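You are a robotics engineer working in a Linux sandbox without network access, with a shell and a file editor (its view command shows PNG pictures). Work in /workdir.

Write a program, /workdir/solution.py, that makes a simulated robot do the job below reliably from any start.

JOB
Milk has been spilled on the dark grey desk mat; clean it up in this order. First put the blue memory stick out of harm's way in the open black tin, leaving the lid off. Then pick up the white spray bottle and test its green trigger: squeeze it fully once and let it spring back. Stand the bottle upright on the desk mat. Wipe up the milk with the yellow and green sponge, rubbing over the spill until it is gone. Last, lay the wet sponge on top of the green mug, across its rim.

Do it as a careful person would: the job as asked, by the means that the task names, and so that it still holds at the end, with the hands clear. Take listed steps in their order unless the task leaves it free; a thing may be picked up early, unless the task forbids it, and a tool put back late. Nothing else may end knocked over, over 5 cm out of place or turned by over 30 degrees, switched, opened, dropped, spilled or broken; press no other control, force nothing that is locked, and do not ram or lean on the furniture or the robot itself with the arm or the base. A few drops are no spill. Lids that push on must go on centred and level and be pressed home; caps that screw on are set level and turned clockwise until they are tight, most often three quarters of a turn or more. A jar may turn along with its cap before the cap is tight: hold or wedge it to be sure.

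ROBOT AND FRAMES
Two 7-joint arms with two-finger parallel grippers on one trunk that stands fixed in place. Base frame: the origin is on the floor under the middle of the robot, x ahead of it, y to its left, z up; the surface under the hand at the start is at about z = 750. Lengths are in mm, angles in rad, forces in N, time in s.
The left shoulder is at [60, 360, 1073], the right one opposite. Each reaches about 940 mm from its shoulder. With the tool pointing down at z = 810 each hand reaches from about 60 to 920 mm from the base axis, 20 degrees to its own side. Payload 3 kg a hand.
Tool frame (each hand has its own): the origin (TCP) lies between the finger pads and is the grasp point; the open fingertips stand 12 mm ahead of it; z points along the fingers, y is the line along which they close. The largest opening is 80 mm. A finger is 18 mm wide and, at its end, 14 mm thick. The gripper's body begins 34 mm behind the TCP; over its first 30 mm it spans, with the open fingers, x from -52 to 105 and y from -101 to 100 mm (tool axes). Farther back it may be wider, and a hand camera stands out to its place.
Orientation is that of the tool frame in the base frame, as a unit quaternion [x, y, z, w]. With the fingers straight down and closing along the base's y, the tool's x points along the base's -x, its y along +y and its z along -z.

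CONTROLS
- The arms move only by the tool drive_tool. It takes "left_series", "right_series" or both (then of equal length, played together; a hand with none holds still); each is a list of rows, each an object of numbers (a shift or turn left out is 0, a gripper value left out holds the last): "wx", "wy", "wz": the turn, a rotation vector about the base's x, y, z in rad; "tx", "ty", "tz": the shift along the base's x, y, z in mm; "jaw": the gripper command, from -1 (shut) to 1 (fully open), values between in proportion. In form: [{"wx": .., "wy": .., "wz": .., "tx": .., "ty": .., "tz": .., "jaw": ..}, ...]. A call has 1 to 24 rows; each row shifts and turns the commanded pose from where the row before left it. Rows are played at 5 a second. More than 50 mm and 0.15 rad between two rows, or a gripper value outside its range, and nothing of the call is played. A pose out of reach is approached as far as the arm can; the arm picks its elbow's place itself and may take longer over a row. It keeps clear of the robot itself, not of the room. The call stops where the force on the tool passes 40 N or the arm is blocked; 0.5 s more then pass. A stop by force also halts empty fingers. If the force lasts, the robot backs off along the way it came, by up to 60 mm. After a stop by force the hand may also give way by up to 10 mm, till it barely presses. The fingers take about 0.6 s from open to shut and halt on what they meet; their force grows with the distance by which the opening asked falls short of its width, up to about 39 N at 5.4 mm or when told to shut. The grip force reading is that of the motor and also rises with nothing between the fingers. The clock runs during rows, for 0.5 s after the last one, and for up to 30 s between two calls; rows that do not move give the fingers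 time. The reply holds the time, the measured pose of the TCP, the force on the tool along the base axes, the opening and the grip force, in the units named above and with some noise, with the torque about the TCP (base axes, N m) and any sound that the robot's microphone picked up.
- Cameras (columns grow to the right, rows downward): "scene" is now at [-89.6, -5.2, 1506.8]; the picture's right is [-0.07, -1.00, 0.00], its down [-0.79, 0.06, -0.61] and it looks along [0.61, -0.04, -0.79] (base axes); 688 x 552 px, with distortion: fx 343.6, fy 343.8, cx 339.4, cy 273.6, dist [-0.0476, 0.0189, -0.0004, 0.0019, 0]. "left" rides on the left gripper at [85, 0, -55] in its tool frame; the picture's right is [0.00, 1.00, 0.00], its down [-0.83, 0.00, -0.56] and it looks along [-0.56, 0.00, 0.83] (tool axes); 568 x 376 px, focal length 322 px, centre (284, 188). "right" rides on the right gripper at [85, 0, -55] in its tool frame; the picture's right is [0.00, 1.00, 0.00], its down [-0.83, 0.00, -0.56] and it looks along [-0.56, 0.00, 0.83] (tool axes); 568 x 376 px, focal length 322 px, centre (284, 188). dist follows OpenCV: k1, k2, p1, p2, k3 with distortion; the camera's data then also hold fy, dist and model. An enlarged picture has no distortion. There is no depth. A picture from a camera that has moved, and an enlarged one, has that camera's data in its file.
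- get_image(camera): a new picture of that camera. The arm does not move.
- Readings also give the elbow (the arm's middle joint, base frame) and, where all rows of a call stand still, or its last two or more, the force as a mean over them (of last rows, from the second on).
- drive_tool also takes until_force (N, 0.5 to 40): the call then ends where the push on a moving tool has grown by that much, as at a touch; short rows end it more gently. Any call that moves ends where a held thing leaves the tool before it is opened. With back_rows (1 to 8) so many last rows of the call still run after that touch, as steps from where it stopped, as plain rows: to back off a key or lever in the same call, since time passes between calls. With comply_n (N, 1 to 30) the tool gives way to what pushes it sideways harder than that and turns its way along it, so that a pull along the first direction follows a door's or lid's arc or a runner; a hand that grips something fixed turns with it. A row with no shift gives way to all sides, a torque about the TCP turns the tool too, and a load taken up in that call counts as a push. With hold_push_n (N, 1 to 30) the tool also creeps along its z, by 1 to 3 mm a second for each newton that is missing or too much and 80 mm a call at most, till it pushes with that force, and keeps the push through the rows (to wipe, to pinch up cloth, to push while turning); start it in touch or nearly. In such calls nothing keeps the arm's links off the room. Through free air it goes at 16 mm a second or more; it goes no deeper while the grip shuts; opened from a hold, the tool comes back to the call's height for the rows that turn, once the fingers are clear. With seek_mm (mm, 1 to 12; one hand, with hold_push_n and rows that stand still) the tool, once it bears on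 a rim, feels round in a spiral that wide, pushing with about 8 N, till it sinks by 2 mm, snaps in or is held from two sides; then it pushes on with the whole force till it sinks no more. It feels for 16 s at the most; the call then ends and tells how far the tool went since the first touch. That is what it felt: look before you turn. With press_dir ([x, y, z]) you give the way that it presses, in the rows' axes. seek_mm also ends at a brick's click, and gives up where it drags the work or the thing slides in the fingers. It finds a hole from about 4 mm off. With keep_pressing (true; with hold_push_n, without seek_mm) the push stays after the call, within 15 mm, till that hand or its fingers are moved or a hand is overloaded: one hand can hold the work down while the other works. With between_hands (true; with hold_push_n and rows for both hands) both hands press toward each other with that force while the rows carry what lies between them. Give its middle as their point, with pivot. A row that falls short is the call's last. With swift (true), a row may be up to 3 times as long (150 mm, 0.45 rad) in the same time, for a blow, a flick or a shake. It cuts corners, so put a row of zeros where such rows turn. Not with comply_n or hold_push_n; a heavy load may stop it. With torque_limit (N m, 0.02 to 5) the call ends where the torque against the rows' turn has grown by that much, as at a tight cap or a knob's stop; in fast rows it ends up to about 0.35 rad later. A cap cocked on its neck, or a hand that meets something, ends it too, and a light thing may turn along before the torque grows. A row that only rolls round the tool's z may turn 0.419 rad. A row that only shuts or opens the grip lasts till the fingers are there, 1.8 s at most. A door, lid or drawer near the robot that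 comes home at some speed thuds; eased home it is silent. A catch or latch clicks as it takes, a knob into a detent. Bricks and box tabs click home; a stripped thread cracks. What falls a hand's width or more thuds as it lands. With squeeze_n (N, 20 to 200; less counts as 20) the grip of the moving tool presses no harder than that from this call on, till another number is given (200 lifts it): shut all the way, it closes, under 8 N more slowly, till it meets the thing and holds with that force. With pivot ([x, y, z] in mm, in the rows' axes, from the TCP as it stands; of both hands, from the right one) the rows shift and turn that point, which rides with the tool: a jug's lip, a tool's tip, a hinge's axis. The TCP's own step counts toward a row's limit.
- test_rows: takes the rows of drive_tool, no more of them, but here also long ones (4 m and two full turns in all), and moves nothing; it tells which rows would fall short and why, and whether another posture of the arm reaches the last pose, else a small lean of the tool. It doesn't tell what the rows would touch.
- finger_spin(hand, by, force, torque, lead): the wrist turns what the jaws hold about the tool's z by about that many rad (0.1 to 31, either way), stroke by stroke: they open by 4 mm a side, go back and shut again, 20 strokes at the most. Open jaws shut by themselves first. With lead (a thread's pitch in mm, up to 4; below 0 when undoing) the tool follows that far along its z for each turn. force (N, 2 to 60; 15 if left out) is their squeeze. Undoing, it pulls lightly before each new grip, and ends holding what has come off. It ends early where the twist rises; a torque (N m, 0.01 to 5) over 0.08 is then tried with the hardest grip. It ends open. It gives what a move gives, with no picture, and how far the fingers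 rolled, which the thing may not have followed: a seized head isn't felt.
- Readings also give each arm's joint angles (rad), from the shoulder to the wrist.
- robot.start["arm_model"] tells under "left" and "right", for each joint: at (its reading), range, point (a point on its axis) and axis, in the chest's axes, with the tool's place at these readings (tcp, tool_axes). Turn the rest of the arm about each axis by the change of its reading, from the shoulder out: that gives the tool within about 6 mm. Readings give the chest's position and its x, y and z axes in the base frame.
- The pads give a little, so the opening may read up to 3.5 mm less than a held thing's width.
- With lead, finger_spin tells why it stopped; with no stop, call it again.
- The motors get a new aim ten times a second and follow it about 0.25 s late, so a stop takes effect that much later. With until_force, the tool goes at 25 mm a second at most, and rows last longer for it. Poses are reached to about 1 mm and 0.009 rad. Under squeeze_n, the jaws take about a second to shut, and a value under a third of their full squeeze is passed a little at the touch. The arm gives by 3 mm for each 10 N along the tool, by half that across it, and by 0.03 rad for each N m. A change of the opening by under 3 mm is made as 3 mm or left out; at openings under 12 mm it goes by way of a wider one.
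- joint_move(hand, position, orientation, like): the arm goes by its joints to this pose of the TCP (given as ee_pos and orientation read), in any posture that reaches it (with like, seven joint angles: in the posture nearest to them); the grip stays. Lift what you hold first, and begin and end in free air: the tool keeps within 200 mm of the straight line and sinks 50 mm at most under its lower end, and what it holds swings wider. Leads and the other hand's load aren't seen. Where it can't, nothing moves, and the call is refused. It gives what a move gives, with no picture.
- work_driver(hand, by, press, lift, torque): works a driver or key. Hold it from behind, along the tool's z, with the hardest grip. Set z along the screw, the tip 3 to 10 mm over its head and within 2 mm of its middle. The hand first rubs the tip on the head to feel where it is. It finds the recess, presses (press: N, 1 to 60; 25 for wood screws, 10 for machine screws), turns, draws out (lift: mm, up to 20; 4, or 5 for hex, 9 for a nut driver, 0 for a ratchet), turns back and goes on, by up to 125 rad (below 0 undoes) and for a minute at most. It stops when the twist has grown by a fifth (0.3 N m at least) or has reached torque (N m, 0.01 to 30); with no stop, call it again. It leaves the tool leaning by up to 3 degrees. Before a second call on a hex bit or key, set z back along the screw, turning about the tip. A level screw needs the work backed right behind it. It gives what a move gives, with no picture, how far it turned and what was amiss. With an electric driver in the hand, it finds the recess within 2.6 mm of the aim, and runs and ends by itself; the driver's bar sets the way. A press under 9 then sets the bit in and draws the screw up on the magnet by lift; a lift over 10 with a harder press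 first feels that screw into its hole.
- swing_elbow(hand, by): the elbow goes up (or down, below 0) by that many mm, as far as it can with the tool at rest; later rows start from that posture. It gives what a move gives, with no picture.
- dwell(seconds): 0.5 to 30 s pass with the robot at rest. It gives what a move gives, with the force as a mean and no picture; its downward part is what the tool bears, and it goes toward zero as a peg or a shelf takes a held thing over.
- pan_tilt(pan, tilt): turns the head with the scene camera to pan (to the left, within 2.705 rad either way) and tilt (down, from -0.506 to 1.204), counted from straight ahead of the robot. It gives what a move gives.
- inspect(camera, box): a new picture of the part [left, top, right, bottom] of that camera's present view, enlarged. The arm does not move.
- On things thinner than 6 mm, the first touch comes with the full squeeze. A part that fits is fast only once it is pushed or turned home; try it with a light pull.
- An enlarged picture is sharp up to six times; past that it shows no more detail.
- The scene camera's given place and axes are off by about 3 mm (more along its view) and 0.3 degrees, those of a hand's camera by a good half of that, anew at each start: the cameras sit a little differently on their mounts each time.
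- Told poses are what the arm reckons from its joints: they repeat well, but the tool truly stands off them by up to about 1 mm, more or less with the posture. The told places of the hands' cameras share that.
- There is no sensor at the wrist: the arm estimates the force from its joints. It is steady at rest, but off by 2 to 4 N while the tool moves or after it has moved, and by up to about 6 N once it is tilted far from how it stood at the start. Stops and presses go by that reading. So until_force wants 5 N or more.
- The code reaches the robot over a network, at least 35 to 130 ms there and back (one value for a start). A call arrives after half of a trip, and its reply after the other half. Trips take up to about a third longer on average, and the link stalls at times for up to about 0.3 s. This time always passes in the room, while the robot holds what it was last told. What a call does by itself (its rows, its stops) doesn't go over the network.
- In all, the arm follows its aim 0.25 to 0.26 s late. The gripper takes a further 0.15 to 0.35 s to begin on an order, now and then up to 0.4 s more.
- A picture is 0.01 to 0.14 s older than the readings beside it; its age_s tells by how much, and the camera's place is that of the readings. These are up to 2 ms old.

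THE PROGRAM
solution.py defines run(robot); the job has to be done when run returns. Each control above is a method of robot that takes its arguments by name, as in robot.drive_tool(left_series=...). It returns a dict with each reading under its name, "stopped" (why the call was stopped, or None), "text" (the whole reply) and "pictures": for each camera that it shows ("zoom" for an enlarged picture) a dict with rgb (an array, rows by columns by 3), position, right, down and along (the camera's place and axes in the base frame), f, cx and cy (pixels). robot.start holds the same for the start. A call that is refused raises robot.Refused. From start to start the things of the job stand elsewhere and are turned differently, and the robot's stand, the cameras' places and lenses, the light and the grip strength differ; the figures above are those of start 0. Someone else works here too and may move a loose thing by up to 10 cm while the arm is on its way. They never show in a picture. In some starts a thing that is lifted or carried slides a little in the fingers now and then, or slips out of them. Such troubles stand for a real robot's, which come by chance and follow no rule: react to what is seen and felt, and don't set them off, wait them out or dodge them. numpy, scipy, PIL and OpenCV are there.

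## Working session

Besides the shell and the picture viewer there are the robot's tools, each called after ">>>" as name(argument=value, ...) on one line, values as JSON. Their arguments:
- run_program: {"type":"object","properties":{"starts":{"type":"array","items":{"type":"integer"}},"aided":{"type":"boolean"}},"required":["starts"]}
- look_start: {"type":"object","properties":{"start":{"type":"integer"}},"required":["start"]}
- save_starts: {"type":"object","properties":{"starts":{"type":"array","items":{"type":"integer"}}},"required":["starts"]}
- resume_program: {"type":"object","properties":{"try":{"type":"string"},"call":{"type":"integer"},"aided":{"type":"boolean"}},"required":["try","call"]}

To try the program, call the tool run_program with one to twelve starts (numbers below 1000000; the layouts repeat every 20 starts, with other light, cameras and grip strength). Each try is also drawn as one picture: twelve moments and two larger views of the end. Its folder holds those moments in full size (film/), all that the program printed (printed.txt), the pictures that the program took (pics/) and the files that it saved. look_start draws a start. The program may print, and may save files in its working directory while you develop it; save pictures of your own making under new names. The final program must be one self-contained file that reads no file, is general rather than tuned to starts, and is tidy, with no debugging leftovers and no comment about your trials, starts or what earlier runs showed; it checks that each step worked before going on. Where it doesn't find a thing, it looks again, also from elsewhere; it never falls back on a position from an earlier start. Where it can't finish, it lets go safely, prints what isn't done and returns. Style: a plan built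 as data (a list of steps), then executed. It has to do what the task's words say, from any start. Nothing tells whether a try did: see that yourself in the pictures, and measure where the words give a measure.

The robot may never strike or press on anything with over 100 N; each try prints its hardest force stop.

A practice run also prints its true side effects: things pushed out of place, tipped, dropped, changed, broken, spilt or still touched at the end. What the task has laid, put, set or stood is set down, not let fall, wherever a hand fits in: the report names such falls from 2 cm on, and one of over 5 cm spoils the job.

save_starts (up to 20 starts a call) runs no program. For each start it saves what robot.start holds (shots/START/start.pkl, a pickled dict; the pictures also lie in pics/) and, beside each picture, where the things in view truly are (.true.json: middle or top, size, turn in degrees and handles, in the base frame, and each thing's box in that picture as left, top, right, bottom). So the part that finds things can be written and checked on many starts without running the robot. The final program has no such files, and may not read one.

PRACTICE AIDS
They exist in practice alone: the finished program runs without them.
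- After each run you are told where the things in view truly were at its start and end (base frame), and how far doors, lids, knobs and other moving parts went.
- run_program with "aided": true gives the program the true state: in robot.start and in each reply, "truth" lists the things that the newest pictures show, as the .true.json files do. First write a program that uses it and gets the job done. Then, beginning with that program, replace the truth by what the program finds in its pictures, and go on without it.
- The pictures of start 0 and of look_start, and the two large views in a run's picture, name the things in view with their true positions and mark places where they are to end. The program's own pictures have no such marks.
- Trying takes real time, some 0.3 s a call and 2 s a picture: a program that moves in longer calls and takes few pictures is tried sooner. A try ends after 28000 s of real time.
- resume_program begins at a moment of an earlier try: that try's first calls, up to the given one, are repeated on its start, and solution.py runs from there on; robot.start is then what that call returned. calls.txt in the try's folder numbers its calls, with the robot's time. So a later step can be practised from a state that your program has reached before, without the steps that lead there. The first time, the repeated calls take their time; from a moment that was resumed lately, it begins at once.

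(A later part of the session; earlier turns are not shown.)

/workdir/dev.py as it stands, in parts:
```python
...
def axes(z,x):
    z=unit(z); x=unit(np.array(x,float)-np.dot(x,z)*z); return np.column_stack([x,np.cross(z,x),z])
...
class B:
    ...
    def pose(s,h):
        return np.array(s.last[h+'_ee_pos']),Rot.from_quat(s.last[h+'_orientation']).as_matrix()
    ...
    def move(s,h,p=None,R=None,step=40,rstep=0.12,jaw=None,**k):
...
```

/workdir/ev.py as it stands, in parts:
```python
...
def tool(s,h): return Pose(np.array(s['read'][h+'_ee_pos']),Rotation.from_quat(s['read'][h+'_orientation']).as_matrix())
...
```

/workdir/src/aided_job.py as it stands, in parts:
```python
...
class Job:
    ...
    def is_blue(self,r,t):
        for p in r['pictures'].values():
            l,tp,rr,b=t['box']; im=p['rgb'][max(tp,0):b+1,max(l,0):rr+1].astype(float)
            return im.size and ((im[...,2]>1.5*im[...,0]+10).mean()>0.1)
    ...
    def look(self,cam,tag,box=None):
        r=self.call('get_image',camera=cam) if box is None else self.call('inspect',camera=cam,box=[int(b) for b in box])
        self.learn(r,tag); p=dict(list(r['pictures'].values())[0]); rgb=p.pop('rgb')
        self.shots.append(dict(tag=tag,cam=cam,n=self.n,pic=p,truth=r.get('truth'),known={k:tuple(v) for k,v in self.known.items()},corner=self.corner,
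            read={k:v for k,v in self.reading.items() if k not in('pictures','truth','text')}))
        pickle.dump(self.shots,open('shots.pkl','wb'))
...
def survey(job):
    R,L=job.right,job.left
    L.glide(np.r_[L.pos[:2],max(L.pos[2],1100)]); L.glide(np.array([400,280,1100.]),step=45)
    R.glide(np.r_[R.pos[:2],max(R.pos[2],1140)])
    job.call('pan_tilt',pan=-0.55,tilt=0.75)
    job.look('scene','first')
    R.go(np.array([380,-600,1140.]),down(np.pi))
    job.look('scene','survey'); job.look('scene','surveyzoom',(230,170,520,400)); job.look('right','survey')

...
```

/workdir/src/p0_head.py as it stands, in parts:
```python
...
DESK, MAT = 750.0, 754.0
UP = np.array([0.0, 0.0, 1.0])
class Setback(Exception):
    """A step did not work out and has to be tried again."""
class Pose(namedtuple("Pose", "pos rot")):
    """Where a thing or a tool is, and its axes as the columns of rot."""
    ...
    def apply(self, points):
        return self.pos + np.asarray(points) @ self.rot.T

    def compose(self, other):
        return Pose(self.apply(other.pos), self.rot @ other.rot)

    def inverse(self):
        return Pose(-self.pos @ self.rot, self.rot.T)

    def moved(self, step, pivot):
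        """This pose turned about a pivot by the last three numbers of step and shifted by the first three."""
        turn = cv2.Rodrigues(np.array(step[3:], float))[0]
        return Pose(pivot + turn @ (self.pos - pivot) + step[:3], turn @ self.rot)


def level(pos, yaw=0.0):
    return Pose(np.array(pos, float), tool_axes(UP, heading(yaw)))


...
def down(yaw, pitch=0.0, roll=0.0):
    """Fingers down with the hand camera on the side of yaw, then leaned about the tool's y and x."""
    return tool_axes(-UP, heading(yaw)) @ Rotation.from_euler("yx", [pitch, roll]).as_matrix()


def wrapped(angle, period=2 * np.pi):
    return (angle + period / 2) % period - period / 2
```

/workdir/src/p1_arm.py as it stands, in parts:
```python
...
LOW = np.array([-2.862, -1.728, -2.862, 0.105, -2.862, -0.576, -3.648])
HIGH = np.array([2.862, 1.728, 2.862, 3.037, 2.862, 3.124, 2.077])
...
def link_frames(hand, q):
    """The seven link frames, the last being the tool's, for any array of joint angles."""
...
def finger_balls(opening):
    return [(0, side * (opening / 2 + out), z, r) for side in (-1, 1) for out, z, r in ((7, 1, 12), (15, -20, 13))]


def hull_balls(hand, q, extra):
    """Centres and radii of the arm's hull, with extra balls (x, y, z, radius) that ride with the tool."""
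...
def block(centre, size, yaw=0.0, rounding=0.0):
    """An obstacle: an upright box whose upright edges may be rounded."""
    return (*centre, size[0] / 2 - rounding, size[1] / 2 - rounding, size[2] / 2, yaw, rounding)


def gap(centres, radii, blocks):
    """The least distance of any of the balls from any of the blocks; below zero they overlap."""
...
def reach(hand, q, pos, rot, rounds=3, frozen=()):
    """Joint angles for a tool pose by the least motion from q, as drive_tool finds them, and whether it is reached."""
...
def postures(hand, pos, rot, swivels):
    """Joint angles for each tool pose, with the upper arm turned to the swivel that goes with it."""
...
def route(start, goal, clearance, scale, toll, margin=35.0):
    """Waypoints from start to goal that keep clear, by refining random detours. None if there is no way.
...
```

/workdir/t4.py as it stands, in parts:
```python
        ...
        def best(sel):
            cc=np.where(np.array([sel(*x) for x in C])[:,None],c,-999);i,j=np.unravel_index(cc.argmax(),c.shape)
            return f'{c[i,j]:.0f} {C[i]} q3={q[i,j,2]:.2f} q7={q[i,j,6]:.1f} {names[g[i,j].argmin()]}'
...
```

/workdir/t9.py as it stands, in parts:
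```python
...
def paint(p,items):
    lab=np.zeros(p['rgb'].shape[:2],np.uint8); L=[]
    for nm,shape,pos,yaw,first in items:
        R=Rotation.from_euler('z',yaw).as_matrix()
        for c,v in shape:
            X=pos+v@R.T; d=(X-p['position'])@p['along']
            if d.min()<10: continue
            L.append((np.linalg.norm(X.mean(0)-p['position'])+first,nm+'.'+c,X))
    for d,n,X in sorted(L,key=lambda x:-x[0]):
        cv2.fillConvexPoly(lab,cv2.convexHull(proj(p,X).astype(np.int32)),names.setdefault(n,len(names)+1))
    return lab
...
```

View /workdir/viz/a.png

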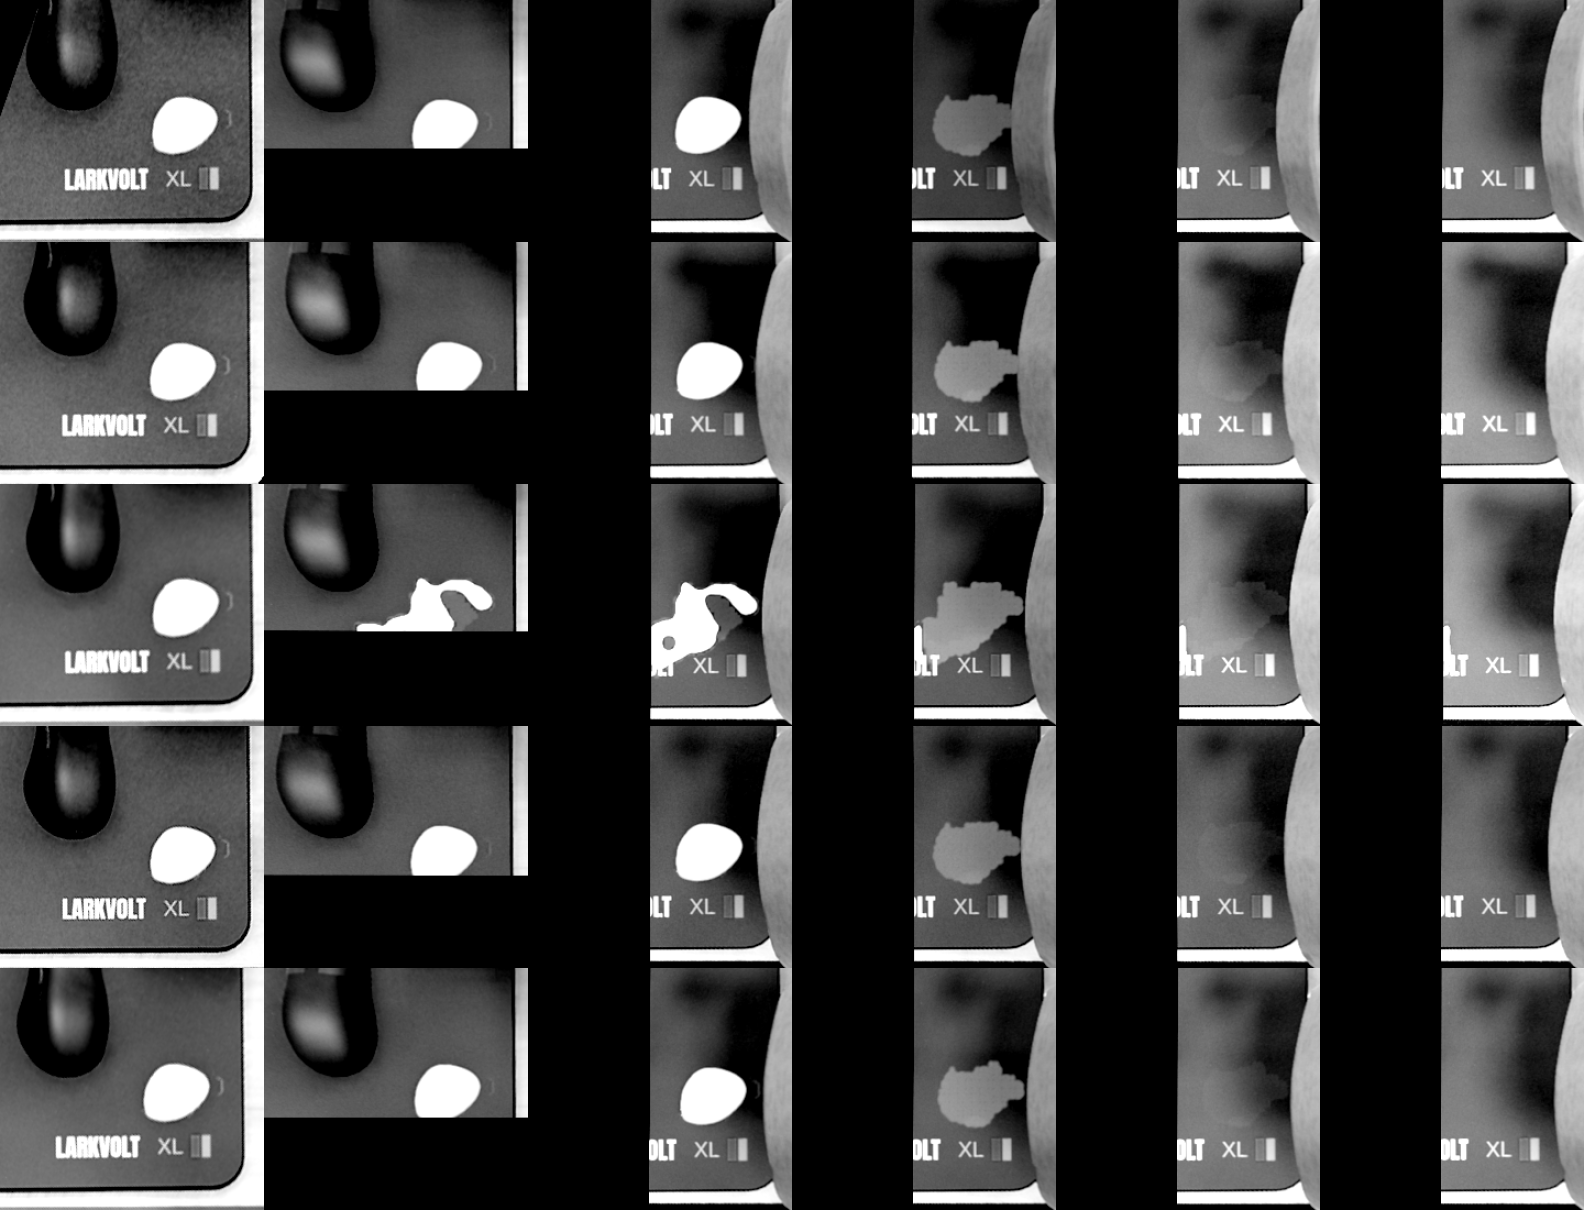

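```bash
cd /workdir && grep -h -E "rub|on mug|squeeze|down|lift" runs/014_start{3,7,10}/log.txt | head -40; mkdir -p old && cp src/*.py old/ && cat > src/p2a_models.py <<'EOF'


# ---------------------------------------------------------------- what the things look like

def brick(x, y, z):
    return np.array(list(product(x, y, z)), float)


def ring(z, half_x, half_y=None, power=1.0):
    """A level outline: an ellipse, or with a power under one a rounded rectangle."""
    angle = np.linspace(0, 2 * np.pi, 16, endpoint=False)
    c, s = np.cos(angle), np.sin(angle)
    return np.c_[half_x * np.sign(c) * abs(c) ** power, (half_y or half_x) * np.sign(s) * abs(s) ** power, 0 * c + z]


def rounded(z, half_x, half_y, radius):
    angle = np.radians([a + b for a in (0, 90, 180, 270) for b in (1, 30, 60, 89)])
    c, s = np.cos(angle), np.sin(angle)
    return np.c_[np.sign(c) * (half_x - radius) + radius * c, np.sign(s) * (half_y - radius) + radius * s, 0 * c + z]


def slab(profile, half_y):
    return np.array([(x, y, z) for x, z in profile for y in (-half_y, half_y)], float)


def both_fingers(parts, opening):
    return [(colour, (points + (0, opening / 2, 0)) * (1, side, 1)) for colour, points in parts for side in (-1, 1)]


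def placed(shape, pose):
    return [(colour, pose.apply(points)) for colour, points in shape]


def points_of(shape):
    return np.vstack([points for _, points in shape])


# A shape is a list of convex parts (colour, corner points). The stick and the sponge have their origin in
# their middle, the others in their foot; x points to the plug, the nozzle or the handle.
STICK = [("blue", brick((-28, 16), (-9, 9), (-3, 4))), ("steel", brick((16, 28), (-6, 6), (-2.3, 2.3)))]
SPONGE = [("sponge", np.r_[rounded(-16, 45, 30, 6), rounded(16, 45, 30, 6)])]
TIN = [("wood", rounded(0, 59, 41.5, 22)), ("black", np.r_[rounded(0, 45, 27.5, 11), rounded(17, 47, 29.5, 12)])]
MUG = [("green", np.r_[ring(2, 37), ring(95, 39)]), ("grey", ring(95, 38)),
       ("green", slab([(38, 73), (38, 82), (68, 78), (62, 71)], 6)),
       ("green", slab([(68, 78), (62, 71), (64, 42), (77, 55), (70, 34)], 6)),
       ("green", slab([(64, 42), (70, 34), (38, 20), (38, 29)], 6))]
COLLAR = [("trim", np.r_[ring(209, 17), ring(228, 17)]), ("trim", np.r_[ring(228, 11), ring(238, 11)])]
NOZZLE = [("trim", brick((44, 56.5), (-7.7, 7.7), (253, 267.5)))]
TRIGGER = [("trim", slab([(31, 245), (40, 247), (46, 221), (39, 219)], 7)),
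           ("trim", slab([(39, 219), (46, 221), (44, 201), (38, 201)], 7))]
BOTTLE = COLLAR + NOZZLE + TRIGGER + [
    ("label", np.r_[ring(4, 52, 28, 0.75), ring(95, 53, 29, 0.75)]),
    ("white", np.r_[ring(95, 53, 29, 0.75), ring(118, 50, 27, 0.8), ring(180, 14)]),
    ("white", np.r_[ring(180, 14), ring(209, 14)]),
    ("white", slab([(-39, 230), (-35, 228), (-18, 239), (-18, 266), (-27, 265), (-33, 257)], 11.5)),
    ("white", slab([(-18, 239), (0, 239), (44, 248), (44, 267), (41, 270), (-18, 266)], 11.5))]
# The mat's front right corner, with the bare desk along it and the red bar of the mat's logo.
CORNER = [("wood", brick((-11, 200), (-30, 0), (0,))), ("wood", brick((-11, 0), (0, 300), (0,))),
          ("mat", brick((0, 200), (0, 25), (4,))), ("mat", brick((0, 20), (25, 300), (4,))),
          ("red", brick((25, 50), (39, 47), (4,)))]
# In the tool frame: a finger with room to spare, and the side of its tip that faces the hand camera.
FINGER = [("", brick((-10, 10), (0, 15), (-9, 12))),
          ("", np.r_[brick((-10, 10), (3, 17), (-6,)), brick((-12, 12), (8, 30), (-36,))])]
FINGERTIP = [("dark", brick((9,), (0.3, 9.7), (-6.8, 8))), ("light", brick((9,), (9.7, 14.3), (-6.8, 8)))]
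BALL = np.r_[ring(0, 1), ring(0.7, 0.7), ring(-0.7, 0.7), [UP, -UP]]

# What stays where it is, as boxes (lowest and highest corner) measured from the mat's front right corner.
ROOM = {"wall": ((16, -900, 0), (900, -468, 2000)), "shelf": ((408, -309, 0), (900, 1300, 910)),
        "monitor": ((415, -520, 1005), (900, 1300, 1400)), "speaker": ((506, -470, 0), (900, -300, 1100)),
        "cable": ((283, -268, 750), (401, -242, 880)), "hub": ((243, -290, 750), (365, -226, 776)),
        "mouse": ((98, 117, 750), (226, 201, 795)), "keyboard": ((195, 240, 750), (380, 800, 788))}
EOF
cat > src/p2b_sight.py <<'EOF'


# ---------------------------------------------------------------- seeing

def colour_evidence(levels):
    """For each colour a map of how much each pixel speaks for it (1 is a clear yes) or against it."""
    def all_of(*terms):
        return np.clip(np.min(terms, 0), -1, 1)

    def ramp(*knots):
        return np.interp(light, *zip(*knots)).astype(np.float32)

    r, g, b = cv2.split(levels)
    light, warm, lush = (r + g + b) / 3, r - b, g - (r + b) / 2
    glare = ramp((5.2, 0), (5.45, 0.13))
    green = all_of((lush - 0.13) / 0.08, (g - r - 0.07) / 0.08, (g - b) / 0.08)
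    sponge = np.maximum(green, all_of((lush - 0.22) / 0.08, (light - 3.5) / 0.3, (g - b - 0.3) / 0.1))
    wood = all_of((warm + glare - 0.2) / 0.1, (light - 3.7) / 0.25, -sponge, (0.6 - r + g) / 0.1)
    red = all_of((r - g - 0.5) / 0.15, (b - g + 0.15) / 0.1)
    grey = all_of((0.27 - glare - warm) / 0.1, (warm + 0.35) / 0.1, -green)
    white = all_of(grey, ramp((3.5, -1), (4.0, -0.1), (4.5, 0.1), (4.9, 1)))
    pure, span = all_of((-warm - 0.6) / 0.2, (b - g - 0.3) / 0.1, (b - g - (g - r) / 2) / 0.1), np.ones((15, 15))
    blue = np.maximum(cv2.morphologyEx(pure, cv2.MORPH_CLOSE, span), all_of(cv2.dilate(pure, span), (b - g - 0.1) / 0.1))
    dark = all_of((cv2.GaussianBlur(light, (0, 0), 10) - light) / 0.2)
    return {"green": green, "trim": 3 * green, "sponge": sponge, "wood": wood, "mat": -wood, "red": 4 * red,
            "grey": np.maximum(grey, np.minimum(sponge, -0.3)), "white": white, "label": np.maximum(white, sponge),
            "blue": blue, "steel": all_of(-wood, -blue, np.maximum(0, light - 3.9) / 0.4), "dark": dark, "light": -dark,
            "black": all_of(-wood, -sponge, np.maximum(0, 4.9 - light) / 0.3) - 8 * np.maximum(red, 0)}


def summed(image, mask):
    """The sum of an image over a mask, and the size of the mask."""
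    mask = mask.view(np.uint8)
    return cv2.countNonZero(mask) * np.array([cv2.mean(image, mask)[0], 1])


class View:
    """A picture with its camera, and with what stands in the way in it."""

    def __init__(self, picture, trust):
        self.eye, self.focus, self.trust = np.array(picture["position"]), picture["f"], trust
        self.axes = np.array([picture["right"], picture["down"], picture["along"]])
        self.centre = np.array([picture["cx"], picture["cy"]]) - 0.5
        levels = np.log(cv2.GaussianBlur(picture["rgb"].astype(np.float32), (0, 0), 0.7) + 8)
        self.light, self.evidence = levels.mean(2), colour_evidence(levels)
        steps = [abs(np.roll(levels, -1, axis) - levels).max(2) for axis in (0, 1)]
        self.edges = [cv2.GaussianBlur(np.tanh(10 * step), (0, 0), 1.0) for step in steps]
        self.hidden_from = np.full_like(self.light, 1e5)

    def project(self, points):
        """The pixels of points, and their depths."""
        local = (points - self.eye) @ self.axes.T
        depth = np.maximum(local[..., 2], 5)
        return self.centre + self.focus * local[..., :2] / depth[..., None], depth

    def outlines(self, parts):
        """Colour, outline in sixteenths of a pixel and distance of each part, from back to front."""
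        found = []
        for colour, points in parts:
            pixels, depth = self.project(points)
            distance = np.inf if colour == "wood" else np.linalg.norm(points.mean(0) - self.eye)
            if depth.min() > 5:
                found.append((colour, cv2.convexHull((16 * pixels).astype(np.int32)), distance))
        return sorted(found, key=lambda part: -part[2])

    def behind(self, parts):
        """The same view with these parts standing in the way."""
        view, cover = copy(self), np.full_like(self.light, 1e5)
        for _, outline, distance in self.outlines(parts):
            cv2.fillConvexPoly(cover, outline, distance, shift=4)
        view.hidden_from = np.minimum(self.hidden_from, cv2.erode(cover, np.ones((5, 5))))
        return view

    def sample(self, image, points):
        """What an image shows at a table of points; zero where they are out of sight."""
        pixels = self.project(points)[0].astype(np.float32)
        seen = cv2.remap(self.hidden_from, pixels, None, cv2.INTER_NEAREST) > np.linalg.norm(points - self.eye, axis=-1)
        return cv2.remap(image, pixels, None, cv2.INTER_LINEAR) * seen

    def rate(self, parts):
        """How parts fit the picture: colour evidence and area in sight, edge evidence and length in sight."""
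        outlines = self.outlines(parts)
        corners = np.vstack([outline[:, 0] for _, outline, _ in outlines] or [(-99, -99)]) // 16
        low, high = (np.clip(end, 0, self.light.shape[::-1]) for end in (corners.min(0) - 1, corners.max(0) + 3))
        if (low >= high).any():
            return np.zeros(4)
        window, colours = np.s_[low[1]:high[1], low[0]:high[0]], sorted({part[0] for part in outlines})
        labels = np.zeros((high - low)[::-1], np.uint8)
        for colour, outline, _ in outlines:
            cv2.fillConvexPoly(labels, outline - 16 * low, colours.index(colour) + 1, shift=4)
        middle = points_of(parts).mean(0)
        seen = self.hidden_from[window] > np.linalg.norm(middle - self.eye)
        colour_fit = sum(summed(self.evidence[colour][window], (labels == number + 1) & seen)
                         for number, colour in enumerate(colours))
        if "wood" in colours:
            labels[labels == colours.index("wood") + 1] = 0
        edge_fit = sum(summed(self.edges[axis][window], (np.roll(labels, -1, axis) != labels) & seen) for axis in (0, 1))
        pixel = self.project(middle)[1] / self.focus
        return np.r_[colour_fit * pixel ** 2, edge_fit * pixel]


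def merit(views, shape, pose):
    parts = placed(shape, pose)
    colour, _, edge, length = sum(view.trust * view.rate(parts) for view in views)
    return colour + 10 * edge - 3 * length


def match(views, shape, pose):
    """The mean evidence for a shape at a pose, and how many square mm of it are in sight."""
    colour, area = sum(view.rate(placed(shape, pose)) for view in views)[:2]
    return colour / max(area, 1), area


def refine(views, shape, pose, freedoms, pivot=None, effort=40):
    """The pose near a given one that fits the views best. Freedoms are steps (shift, turn) that it may take."""
    def shifted(amounts):
        return pose.moved(amounts @ freedoms, pose.pos if pivot is None else pivot)

    simplex = np.r_[np.zeros((1, len(freedoms))), np.eye(len(freedoms))]
    options = dict(initial_simplex=simplex, maxfev=effort * len(freedoms), xatol=0.02, fatol=np.inf)
    return shifted(minimize(lambda amounts: -merit(views, shape, shifted(amounts)), simplex[0],
                            method="Nelder-Mead", options=options).x)


def best_fit(views, shape, poses, freedoms, pivot=None):
    """The best pose that refining any of several guesses leads to."""
    for keep, effort, scale in ((3, 8, 1), (1, 25, 0.5), (1, 40, 0.25)):
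        poses = [refine(views, shape, pose, scale * freedoms, pivot, effort) for pose in poses]
        poses = sorted(poses, key=lambda pose: -merit(views, shape, pose))[:keep]
    return poses[0]


def guesses(views, shape, low, high, spacing, yaws, count=8):
    """Poses on a level grid from low to high whose parts fall on the right colours, unlike one another."""
    x, y = np.meshgrid(*(np.arange(low[i], high[i] + 1, spacing) for i in (0, 1)))
    grid = np.c_[x.ravel(), y.ravel(), np.full(x.size, low[2])]
    votes = np.zeros((len(yaws), len(grid)))
    for (colour, points), (turn, yaw) in product(shape, enumerate(yaws)):
        probes, middle = points[np.linspace(0, len(points) - 1, 7).astype(int)], points.mean(0)
        if colour != "wood":
            probes = middle + 0.6 * (np.r_[probes, [middle]] - middle)
        table = grid[:, None] + level((0, 0, 0), yaw).apply(probes)
        weight = np.prod(np.sort(np.ptp(points, axis=0))[1:]) ** 0.5
        votes[turn] += weight * sum(view.sample(view.evidence[colour], table).mean(1) for view in views)
    poses = []
    for _ in range(count):
        turn, cell = np.unravel_index(votes.argmax(), votes.shape)
        poses.append(level(grid[cell], yaws[turn]))
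        close = np.linalg.norm(grid - grid[cell], axis=1) < 3.5 * spacing
        votes[np.ix_(abs(wrapped(yaws - yaws[turn])) < 0.7, close)] = -np.inf
    return poses


def level_freedoms(step):
    return np.diag([step, step, 0, 0, 0, 0.2])[[0, 1, 5]]


def slip_freedoms(tool):
    """How a thing can move between the fingers: along their faces and about the line that joins them."""
    x, y, z = tool.rot.T
    return np.array([np.r_[4 * x, 0, 0, 0], np.r_[4 * z, 0, 0, 0], np.r_[0, 0, 0, 0.06 * y]])
EOF
```

```text
    lift [-0.2, 0.3, -7.2]
    squeeze 51.1 25.1 [-9.9, -5.0, -0.1] [0.9, 0.6, -2.2]
    down [ 570.2   19.5 1004.3] [-1.1, 0.1, -3.8]
    rub [ 551.  -272.1  775.6] [-5.2, 0.0, 5.7] 33.3 9.7
    rub [ 551.2 -272.4  775.6] [-7.8, -0.4, 6.3] 33.3 10.4
    rub [ 550.5 -271.8  775.6] [-5.2, -0.2, 6.8] 33.3 9.8
    rub [ 550.3 -271.9  775.5] [-5.1, 1.6, 6.3] 33.3 10.7
    rub [ 550.1 -272.3  775.2] [-4.9, 1.6, 7.5] 33.3 10.0
    rub [ 550.5 -272.   775.1] [-7.4, 1.3, 7.2] 33.3 10.0
    on mug [ 748.  -388.1  867.9] [-1.0, 1.2, 6.9]
    lift [1.7, 0.3, -7.0]
    squeeze 50.4 9.9 [-3.9, -1.3, -1.6] [1.3, 1.8, -8.4]
    down [ 419.4  -30.3 1004.2] [0.1, 0.5, -5.4]
    rub [ 400.9 -322.2  775. ] [-4.2, 0.6, 6.3] 34.6 9.8
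    rub [ 400.6 -322.4  775.1] [-2.2, 1.5, 6.2] 34.5 9.6
    rub [ 401.4 -322.3  775.5] [-4.1, 2.1, 3.9] 34.5 9.9
    rub [ 401.  -322.4  775.2] [-4.5, -0.8, 5.8] 34.5 9.4
    rub [ 400.7 -322.5  775.9] [-3.8, 1.5, 6.4] 34.5 9.2
    rub [ 400.7 -322.2  775.6] [-2.2, 0.0, 5.1] 34.5 9.0
    on mug [ 616.3 -502.6  867.9] [1.6, 1.2, 2.5]
    lift [-0.6, 0.3, -9.1]
    squeeze 51.7 19.0 [-0.9, 2.5, 2.2] [0.3, -1.1, -5.0]
    down [ 470.4   20.  1004.7] [-1.5, 2.2, -6.6]
    rub [ 451.3 -272.8  775.4] [-5.2, -0.5, 3.2] 34.4 9.8
    rub [ 450.3 -273.2  775.2] [-5.6, 1.3, 4.7] 34.4 10.0
    rub [ 450.6 -271.1  775.1] [-4.4, 2.0, 4.2] 34.4 9.7
    rub [ 450.  -271.5  775.2] [-6.7, -0.2, 4.7] 34.4 9.8
    rub [ 451.7 -271.9  774.8] [-5.6, -0.2, 3.9] 34.4 9.6
    rub [ 452.1 -271.8  774.9] [-4.0, 0.7, 5.1] 34.4 9.2
    on mug [ 605.4 -482.4  868. ] [-0.5, 1.2, 2.1]
```

```bash
cd /workdir && cat > src/p3_arm.py <<'EOF'


# ---------------------------------------------------------------- moving

class Arm:
    """One arm: its readings, its moves and what it holds."""

    def __init__(self, job, hand):
        self.job, self.hand = job, hand
        self.held, self.seat = None, None  # the name of the thing in the fingers, and its pose in the tool frame
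        self.camera_errors = []

    def reading(self, name):
        return self.job.reading[f"{self.hand}_{name}"]

    pos = property(lambda self: np.array(self.reading("ee_pos")))
    tool = property(lambda self: Pose(self.pos, Rotation.from_quat(self.reading("orientation")).as_matrix()))
    q = property(lambda self: np.array(self.reading("joint angles")))
    width = property(lambda self: self.reading("gripper_width"))
    grip = property(lambda self: self.reading("grasp_force"))
    load = property(lambda self: self.tool.compose(self.seat))

    def parts(self):
        """The arm and what it holds, as they stand in the way of a camera."""
        parts = [("", centre + 1.1 * radius * BALL) for centre, radius in zip(*hull_balls(self.hand, self.q, []))]
        return parts + placed(both_fingers(FINGER, self.width), self.tool)

    def calibrate(self, view):
        """Measure how far the hand camera sits off its told place from where it shows the fingertips."""
        tool = self.tool
        across = np.cross(tool.pos - view.eye, tool.rot[:, 1])
        freedoms = np.c_[[tool.rot[:, 1], across / np.linalg.norm(across)], np.zeros((2, 3))]
        tried = [tool.moved(step @ freedoms, tool.pos) for step in product((-2, 0, 2), (-4, -2, 0, 2, 4))]
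        seen = best_fit([view], both_fingers(FINGERTIP, self.width), tried, freedoms)
        self.camera_errors.append((seen.pos - tool.pos) @ tool.rot)

    def command(self, name, **arguments):
        """Give a command that moves the arm; returns why it stopped, or None."""
        stopped = self.job.call(name, **arguments)["stopped"]
        if self.held and (self.width < 4 or self.grip < 3):
            name, self.held = self.held, None
            raise Setback(f"the {name} slipped out of the fingers")
        return stopped

    def drive(self, rows, **options):
        for first in range(0, len(rows), 24):
            series = [{key: float(value) for key, value in row.items()} for row in rows[first:first + 24]]
            stopped = self.command("drive_tool", **{f"{self.hand}_series": series}, **options)
            if stopped:
                return stopped
        return None

    def line(self, pos, rot=None, step=25.0, **options):
        shift = pos - self.pos
        turn = np.zeros(3) if rot is None else Rotation.from_matrix(rot @ self.tool.rot.T).as_rotvec()
        count = int(np.ceil(max(1, np.linalg.norm(shift) / step, np.linalg.norm(turn) / 0.1)))
        row = dict(zip(("tx", "ty", "tz", "wx", "wy", "wz"), np.r_[shift, turn] / count))
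        return self.drive([row] * count, **options)

    @staticmethod
    def insist(move):
        """Make a move, again if it ended only because a soft thing shifted in the fingers; returns why it stopped."""
        for _ in range(5):
            stopped = move()
            if not stopped or "left the tool" not in stopped:
                break
        return stopped

    def glide(self, pos, rot=None, step=25.0):
        """Go straight to a pose through free air."""
        stopped = self.insist(lambda: self.line(pos, rot, step))
        if stopped or np.linalg.norm(self.pos - pos) > 12:
            raise Setback(f"the {self.hand} arm did not get through: {stopped or 'out of reach'}")

    def feel(self, pos, rot=None, force=6.0):
        """Go slowly to a pose, or as far as a light touch."""
        self.insist(lambda: self.line(pos, rot, 5.0, until_force=force))

    def jaws(self, opening):
        self.drive([{"jaw": opening / 40 - 1}, {}, {}])

    def clearance(self, q, blocks):
        extra = finger_balls(self.width)
        if self.held:
            extra += [(*self.seat.apply(ball[:3]), ball[3]) for ball in THINGS[self.held].balls]
        return gap(*hull_balls(self.hand, q, extra), blocks)

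    def rehearse(self, poses, blocks):
        """The least clearance on straight moves through some poses; below zero if the arm can't follow."""
        q, room = self.q, np.inf
        for start, end in zip([self.tool, *poses], poses):
            step = np.r_[end.pos - start.pos, Rotation.from_matrix(end.rot @ start.rot.T).as_rotvec()]
            count = int(max(np.linalg.norm(step[:3]) / 20, np.linalg.norm(step[3:]) / 0.1)) + 1
            for share in np.arange(1, count + 1) / count:
                q, there = reach(self.hand, q, *start.moved(share * step, start.pos))
                room = min(room, self.clearance(q, blocks) if there else -1)
        return room

    def choose(self, poses, blocks, rise=0.0, tolls=0.0):
        """The best of some poses, each to be reached straight down from rise above, and the posture up there."""
        swivels = np.linspace(-1.2, 1.2, 9)
        number = np.repeat(np.arange(len(poses)), len(swivels))
        pos, rot = (np.array(part)[number] for part in zip(*poses))
        q, fine = postures(self.hand, pos, rot, np.tile(swivels, len(poses)))
        room = self.clearance(q, blocks)
        for height in np.linspace(0, rise, int(rise // 30) + 2)[1:]:
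            q, there = reach(self.hand, q, pos + height * UP, rot, 2)
            fine, room = fine & there, np.minimum(room, self.clearance(q, blocks))
        worth = np.minimum(room, 35) - np.broadcast_to(tolls, len(poses))[number]
        worth -= 2 * abs(q[:, 2]) + abs(q - self.q).max(1)
        if not (fine & (room > 2)).any():
            raise Setback("there is no room for the hand")
        best = np.where(fine & (room > 2), worth, -np.inf).argmax()
        return poses[number[best]], q[best]

    def travel(self, goal):
        """Go by the joints to a posture, round everything that is known."""
        def toll(q):
            return 100 * np.maximum(0, np.maximum(LOW + 0.1 - q, q - HIGH + 0.1)).sum(-1)

        blocks = self.job.blocks() + [block((600, 0, DESK - 50), (2000, 3000, 100))]
        way = route(self.q, goal, lambda q: self.clearance(q, blocks), np.array([0.4] * 6 + [0.8]), toll)
        if way is None:
            raise Setback(f"there is no free way for the {self.hand} arm")
        for q in way:
            tool = link_frames(self.hand, q)[6]
            pose = dict(position=tool[:3, 3].tolist(), orientation=Rotation.from_matrix(tool[:3, :3]).as_quat().tolist())
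            stopped = self.insist(lambda: self.command("joint_move", hand=self.hand, like=q.tolist(), **pose))
            if stopped:
                raise Setback(f"the {self.hand} arm did not get through: {stopped}")

    def go(self, *poses):
        """Go to whichever of some poses in free air suits the arm, the first being the most welcome."""
        self.travel(self.choose(poses, self.job.blocks(), tolls=5.0 * np.arange(len(poses)))[1])

    def take(self, name, opening, least, most):
        """Close the fingers on a thing and check by their width that they have it."""
        self.jaws(opening)
        self.job.call("dwell", seconds=0.5)
        if not least < self.width < most or self.grip < 3:
            raise Setback(f"the fingers missed the {name}")
        seat = self.tool.inverse().compose(self.job.known.pop(name))
        askew = Rotation.align_vectors([(0, 1, 0)], [max([*seat.rot.T, *-seat.rot.T], key=lambda axis: axis[1])])[0]
        self.held, self.seat = name, Pose(seat.pos * (1, 0, 1), askew.as_matrix() @ seat.rot)

    def release(self, opening, rise):
        """Let go of the held thing and back off upward."""
        self.job.known[self.held], self.held = self.load, None
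        self.jaws(opening)
        self.glide(self.pos + rise * UP)
EOF
cat > src/p4_world.py <<'EOF'


# ---------------------------------------------------------------- keeping track of the desk

# rests: the ways a thing can stand or lie; spacing: of the grid it is sought on; least: the evidence that proves it;
# boxes (middle, size, rounding): what the arm keeps clear of; balls (x, y, z, radius): the same while it is carried.
Thing = namedtuple("Thing", "shape rests spacing least boxes balls")
ON_SIDE = Rotation.from_euler("x", np.pi / 2).as_matrix()
THINGS = {
    "bottle": Thing(BOTTLE, [level((0, 0, 0))], 12, 0.4,
                    [((0, 0, 65), (106, 58, 130), 24), ((0, 0, 150), (82, 48, 40), 20), ((0, 0, 198), (44, 38, 56), 18),
                     ((9, 0, 248), (100, 25, 44), 6), ((42, 0, 215), (16, 14, 30), 0)],
                    [(x, 0, z, 29) for x in (-25, 0, 25) for z in (24, 60, 100)]),
    "mug": Thing(MUG, [level((0, 0, 0))], 12, 0.4, [((0, 0, 48), (80, 80, 96), 40), ((0, 0, 55), (156, 16, 70), 0)], []),
    "sponge": Thing(SPONGE, [level((0, 0, 16)), Pose(30 * UP, ON_SIDE)], 10, 0.55, [((0, 0, 0), (90, 60, 32), 0)],
                    [(x, 0, 0, 22) for x in (-28, 0, 28)]),
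    "tin": Thing(TIN, [level((0, 0, 0))], 8, 0.5, [], []),
    "stick": Thing(STICK, [level((0, 0, 4)), Pose(9 * UP, ON_SIDE)], 5, 0.15, [], [(x, 0, 0, 10) for x in (-20, 0, 20)]),
}
YAWS = np.radians(np.arange(0, 360, 20))
# Places for the right hand to look down from, measured from the mat's corner.
LOOKOUTS = [(30, -224, 1150), (130, -320, 1150), (110, -40, 1150), (90, 200, 1150)]
# The part of the mat that is watched for milk, in cells of 2 mm, measured from its corner.
MAT_CELLS = np.stack([*np.meshgrid(np.arange(0, 380, 2.0), np.arange(0, 460, 2.0), indexing="ij"),
                      np.full((190, 230), MAT)], -1)


class Job:
    """The robot, and all that has been seen and done so far."""

    def __init__(self, robot):
        self.robot, self.reading = robot, robot.start
        self.left, self.right = Arm(self, "left"), Arm(self, "right")
        self.corner, self.known, self.hand_view = None, {}, None
        self.spill, self.dirty = (np.zeros(MAT_CELLS.shape[:2], bool) for _ in range(2))
        self.trigger_squeezed = False
        self.setbacks, self.random = 0, np.random.default_rng(0)

    def call(self, name, **arguments):
        try:
            reply = getattr(self.robot, name)(**arguments)
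        except self.robot.Refused as refusal:
            raise Setback(f"{name} was refused: {refusal}") from None
        if "clock" in reply:
            self.reading = reply
        return reply

    def look(self, arm):
        """A view from an arm's hand camera."""
        view = View(self.call("get_image", camera=arm.hand)["pictures"][arm.hand], 2.5)
        if not arm.held and 20 < arm.width < 30:
            arm.calibrate(view)
        if arm.camera_errors:
            view.eye -= arm.tool.rot @ np.median(arm.camera_errors, 0)
        return view.behind(self.left.parts() + self.right.parts())

    def look_from_head(self, target, radius):
        """An enlarged view of what lies within a radius of a target."""
        camera = self.robot.start["pictures"]["scene"]
        x, y, z = way = target - camera["position"]
        self.call("pan_tilt", pan=float(np.arctan2(y, x)), tilt=float(min(1.2, np.arctan2(-z, np.hypot(x, y)))))
        half = min(camera["f"] * radius / np.linalg.norm(way), 280)
        box = [int(camera[middle] + side * half * share) for side in (-1, 1) for middle, share in (("cx", 1), ("cy", 0.8))]
        view = View(self.call("inspect", camera="scene", box=box)["pictures"]["zoom"], 1.0)
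        return view.behind(self.left.parts() + self.right.parts())

    def in_the_way(self, but=None):
        """The parts of the things that may hide others."""
        parts = [part for name, pose in self.known.items() if name != but and THINGS[name].boxes
                 for part in placed(THINGS[name].shape, pose)]
        if self.right.held not in (None, but):
            swelling = 1.25 if self.right.held == "sponge" else 1.05
            parts += placed([("", swelling * points) for _, points in THINGS[self.right.held].shape], self.right.load)
        return parts

    def blocks(self, but=None):
        """What the arms keep clear of."""
        blocks = [block(self.corner + np.add(low, high) / 2, np.subtract(high, low)) for low, high in ROOM.values()]
        return blocks + [block(pose.apply(middle), size, pose.yaw, rounding) for name, pose in self.known.items()
                         if name != but for middle, size, rounding in THINGS[name].boxes]

    def on_mat(self, points):
        inward = np.asarray(points) - self.corner
        return bool(np.all(inward[..., :2] > 0) and np.all(inward[..., :2] < (380, 880)))

    def ground(self, name, pos):
        """The height of what a thing would rest on at a place."""
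        if name == "sponge" and "mug" in self.known and np.linalg.norm((pos - self.known["mug"].pos)[:2]) < 40:
            return self.known["mug"].pos[2] + MUG_HEIGHT
        if name == "stick" and "tin" in self.known and (abs(self.known["tin"].inverse().apply(pos))[:2] < (45, 28)).all():
            return self.known["tin"].pos[2] + TIN_FLOOR
        return MAT if self.on_mat(pos) else DESK

    def find_corner(self, views, around, span):
        """The mat's corner as some views show it, or None."""
        low, high = np.r_[around[:2] - span, DESK], around + span
        pose = best_fit(views, CORNER, guesses(views, CORNER, low, high, 5, YAWS[:1]), level_freedoms(5)[:2])
        evidence, area = match(views, CORNER, pose)
        return pose.pos * (1, 1, 0) if evidence > 0.45 and area > 9000 else None

    def find(self, name, views, span=None):
        """Look for a thing all over the desk, or within a span of where it was; forget it if it is not there."""
        thing, before = THINGS[name], self.known.pop(name, None)
        views = [view.behind(self.in_the_way(but=name)) for view in views]
        low, high = self.corner + (5, -465, DESK), self.corner + (400, 450, DESK)
        if span:
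            low, high = np.r_[before.pos[:2] - span, self.ground(name, before.pos)], before.pos + span
        found = []
        for rest in thing.rests:
            shape, freedoms = placed(thing.shape, rest), level_freedoms(thing.spacing)
            poses = guesses(views, shape, low, high, thing.spacing, YAWS)
            if before:
                poses.append(level(np.r_[before.pos[:2], self.ground(name, before.pos)], before.yaw))
            if name == "sponge" and "mug" in self.known:
                poses += [level(self.known["mug"].pos + MUG_HEIGHT * UP, yaw) for yaw in YAWS[:9:3]]
            pose = best_fit(views, shape, poses, freedoms)
            pose = refine(views, shape, level(np.r_[pose.pos[:2], self.ground(name, pose.pos)], pose.yaw), freedoms / 3)
            found.append(pose.compose(rest))
        pose = max(found, key=lambda pose: merit(views, thing.shape, pose))
        evidence, area = match(views, thing.shape, pose)
        if evidence > thing.least and area > 0.4 * np.prod(np.ptp(points_of(thing.shape), axis=0)[:2]):
            self.known[name] = pose

    def need(self, name):
        if name not in self.known:
            raise Setback(f"the {name} is not to be seen")
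        return self.known[name]

    def survey(self):
        """Find everything on the desk anew, from further places as long as something is missing."""
        views, wanted = [], [name for name in THINGS if name != self.right.held]
        for lookout in LOOKOUTS:
            self.right.go(*[Pose(self.corner + lookout, down(np.pi + turn)) for turn in (0, 0.4, -0.4)])
            self.hand_view = self.look(self.right)
            views += [view.behind(self.in_the_way(but=self.known))
                      for view in (self.hand_view, self.look_from_head(self.corner + (170, -50, 800), 520))]
            corner = self.find_corner(views, self.corner, 30)
            self.corner, self.known = self.corner if corner is None else corner, {}
            for name in wanted:
                self.find(name, views)
            if len(self.known) == len(wanted):
                break
EOF
```

```text
(no output)
```

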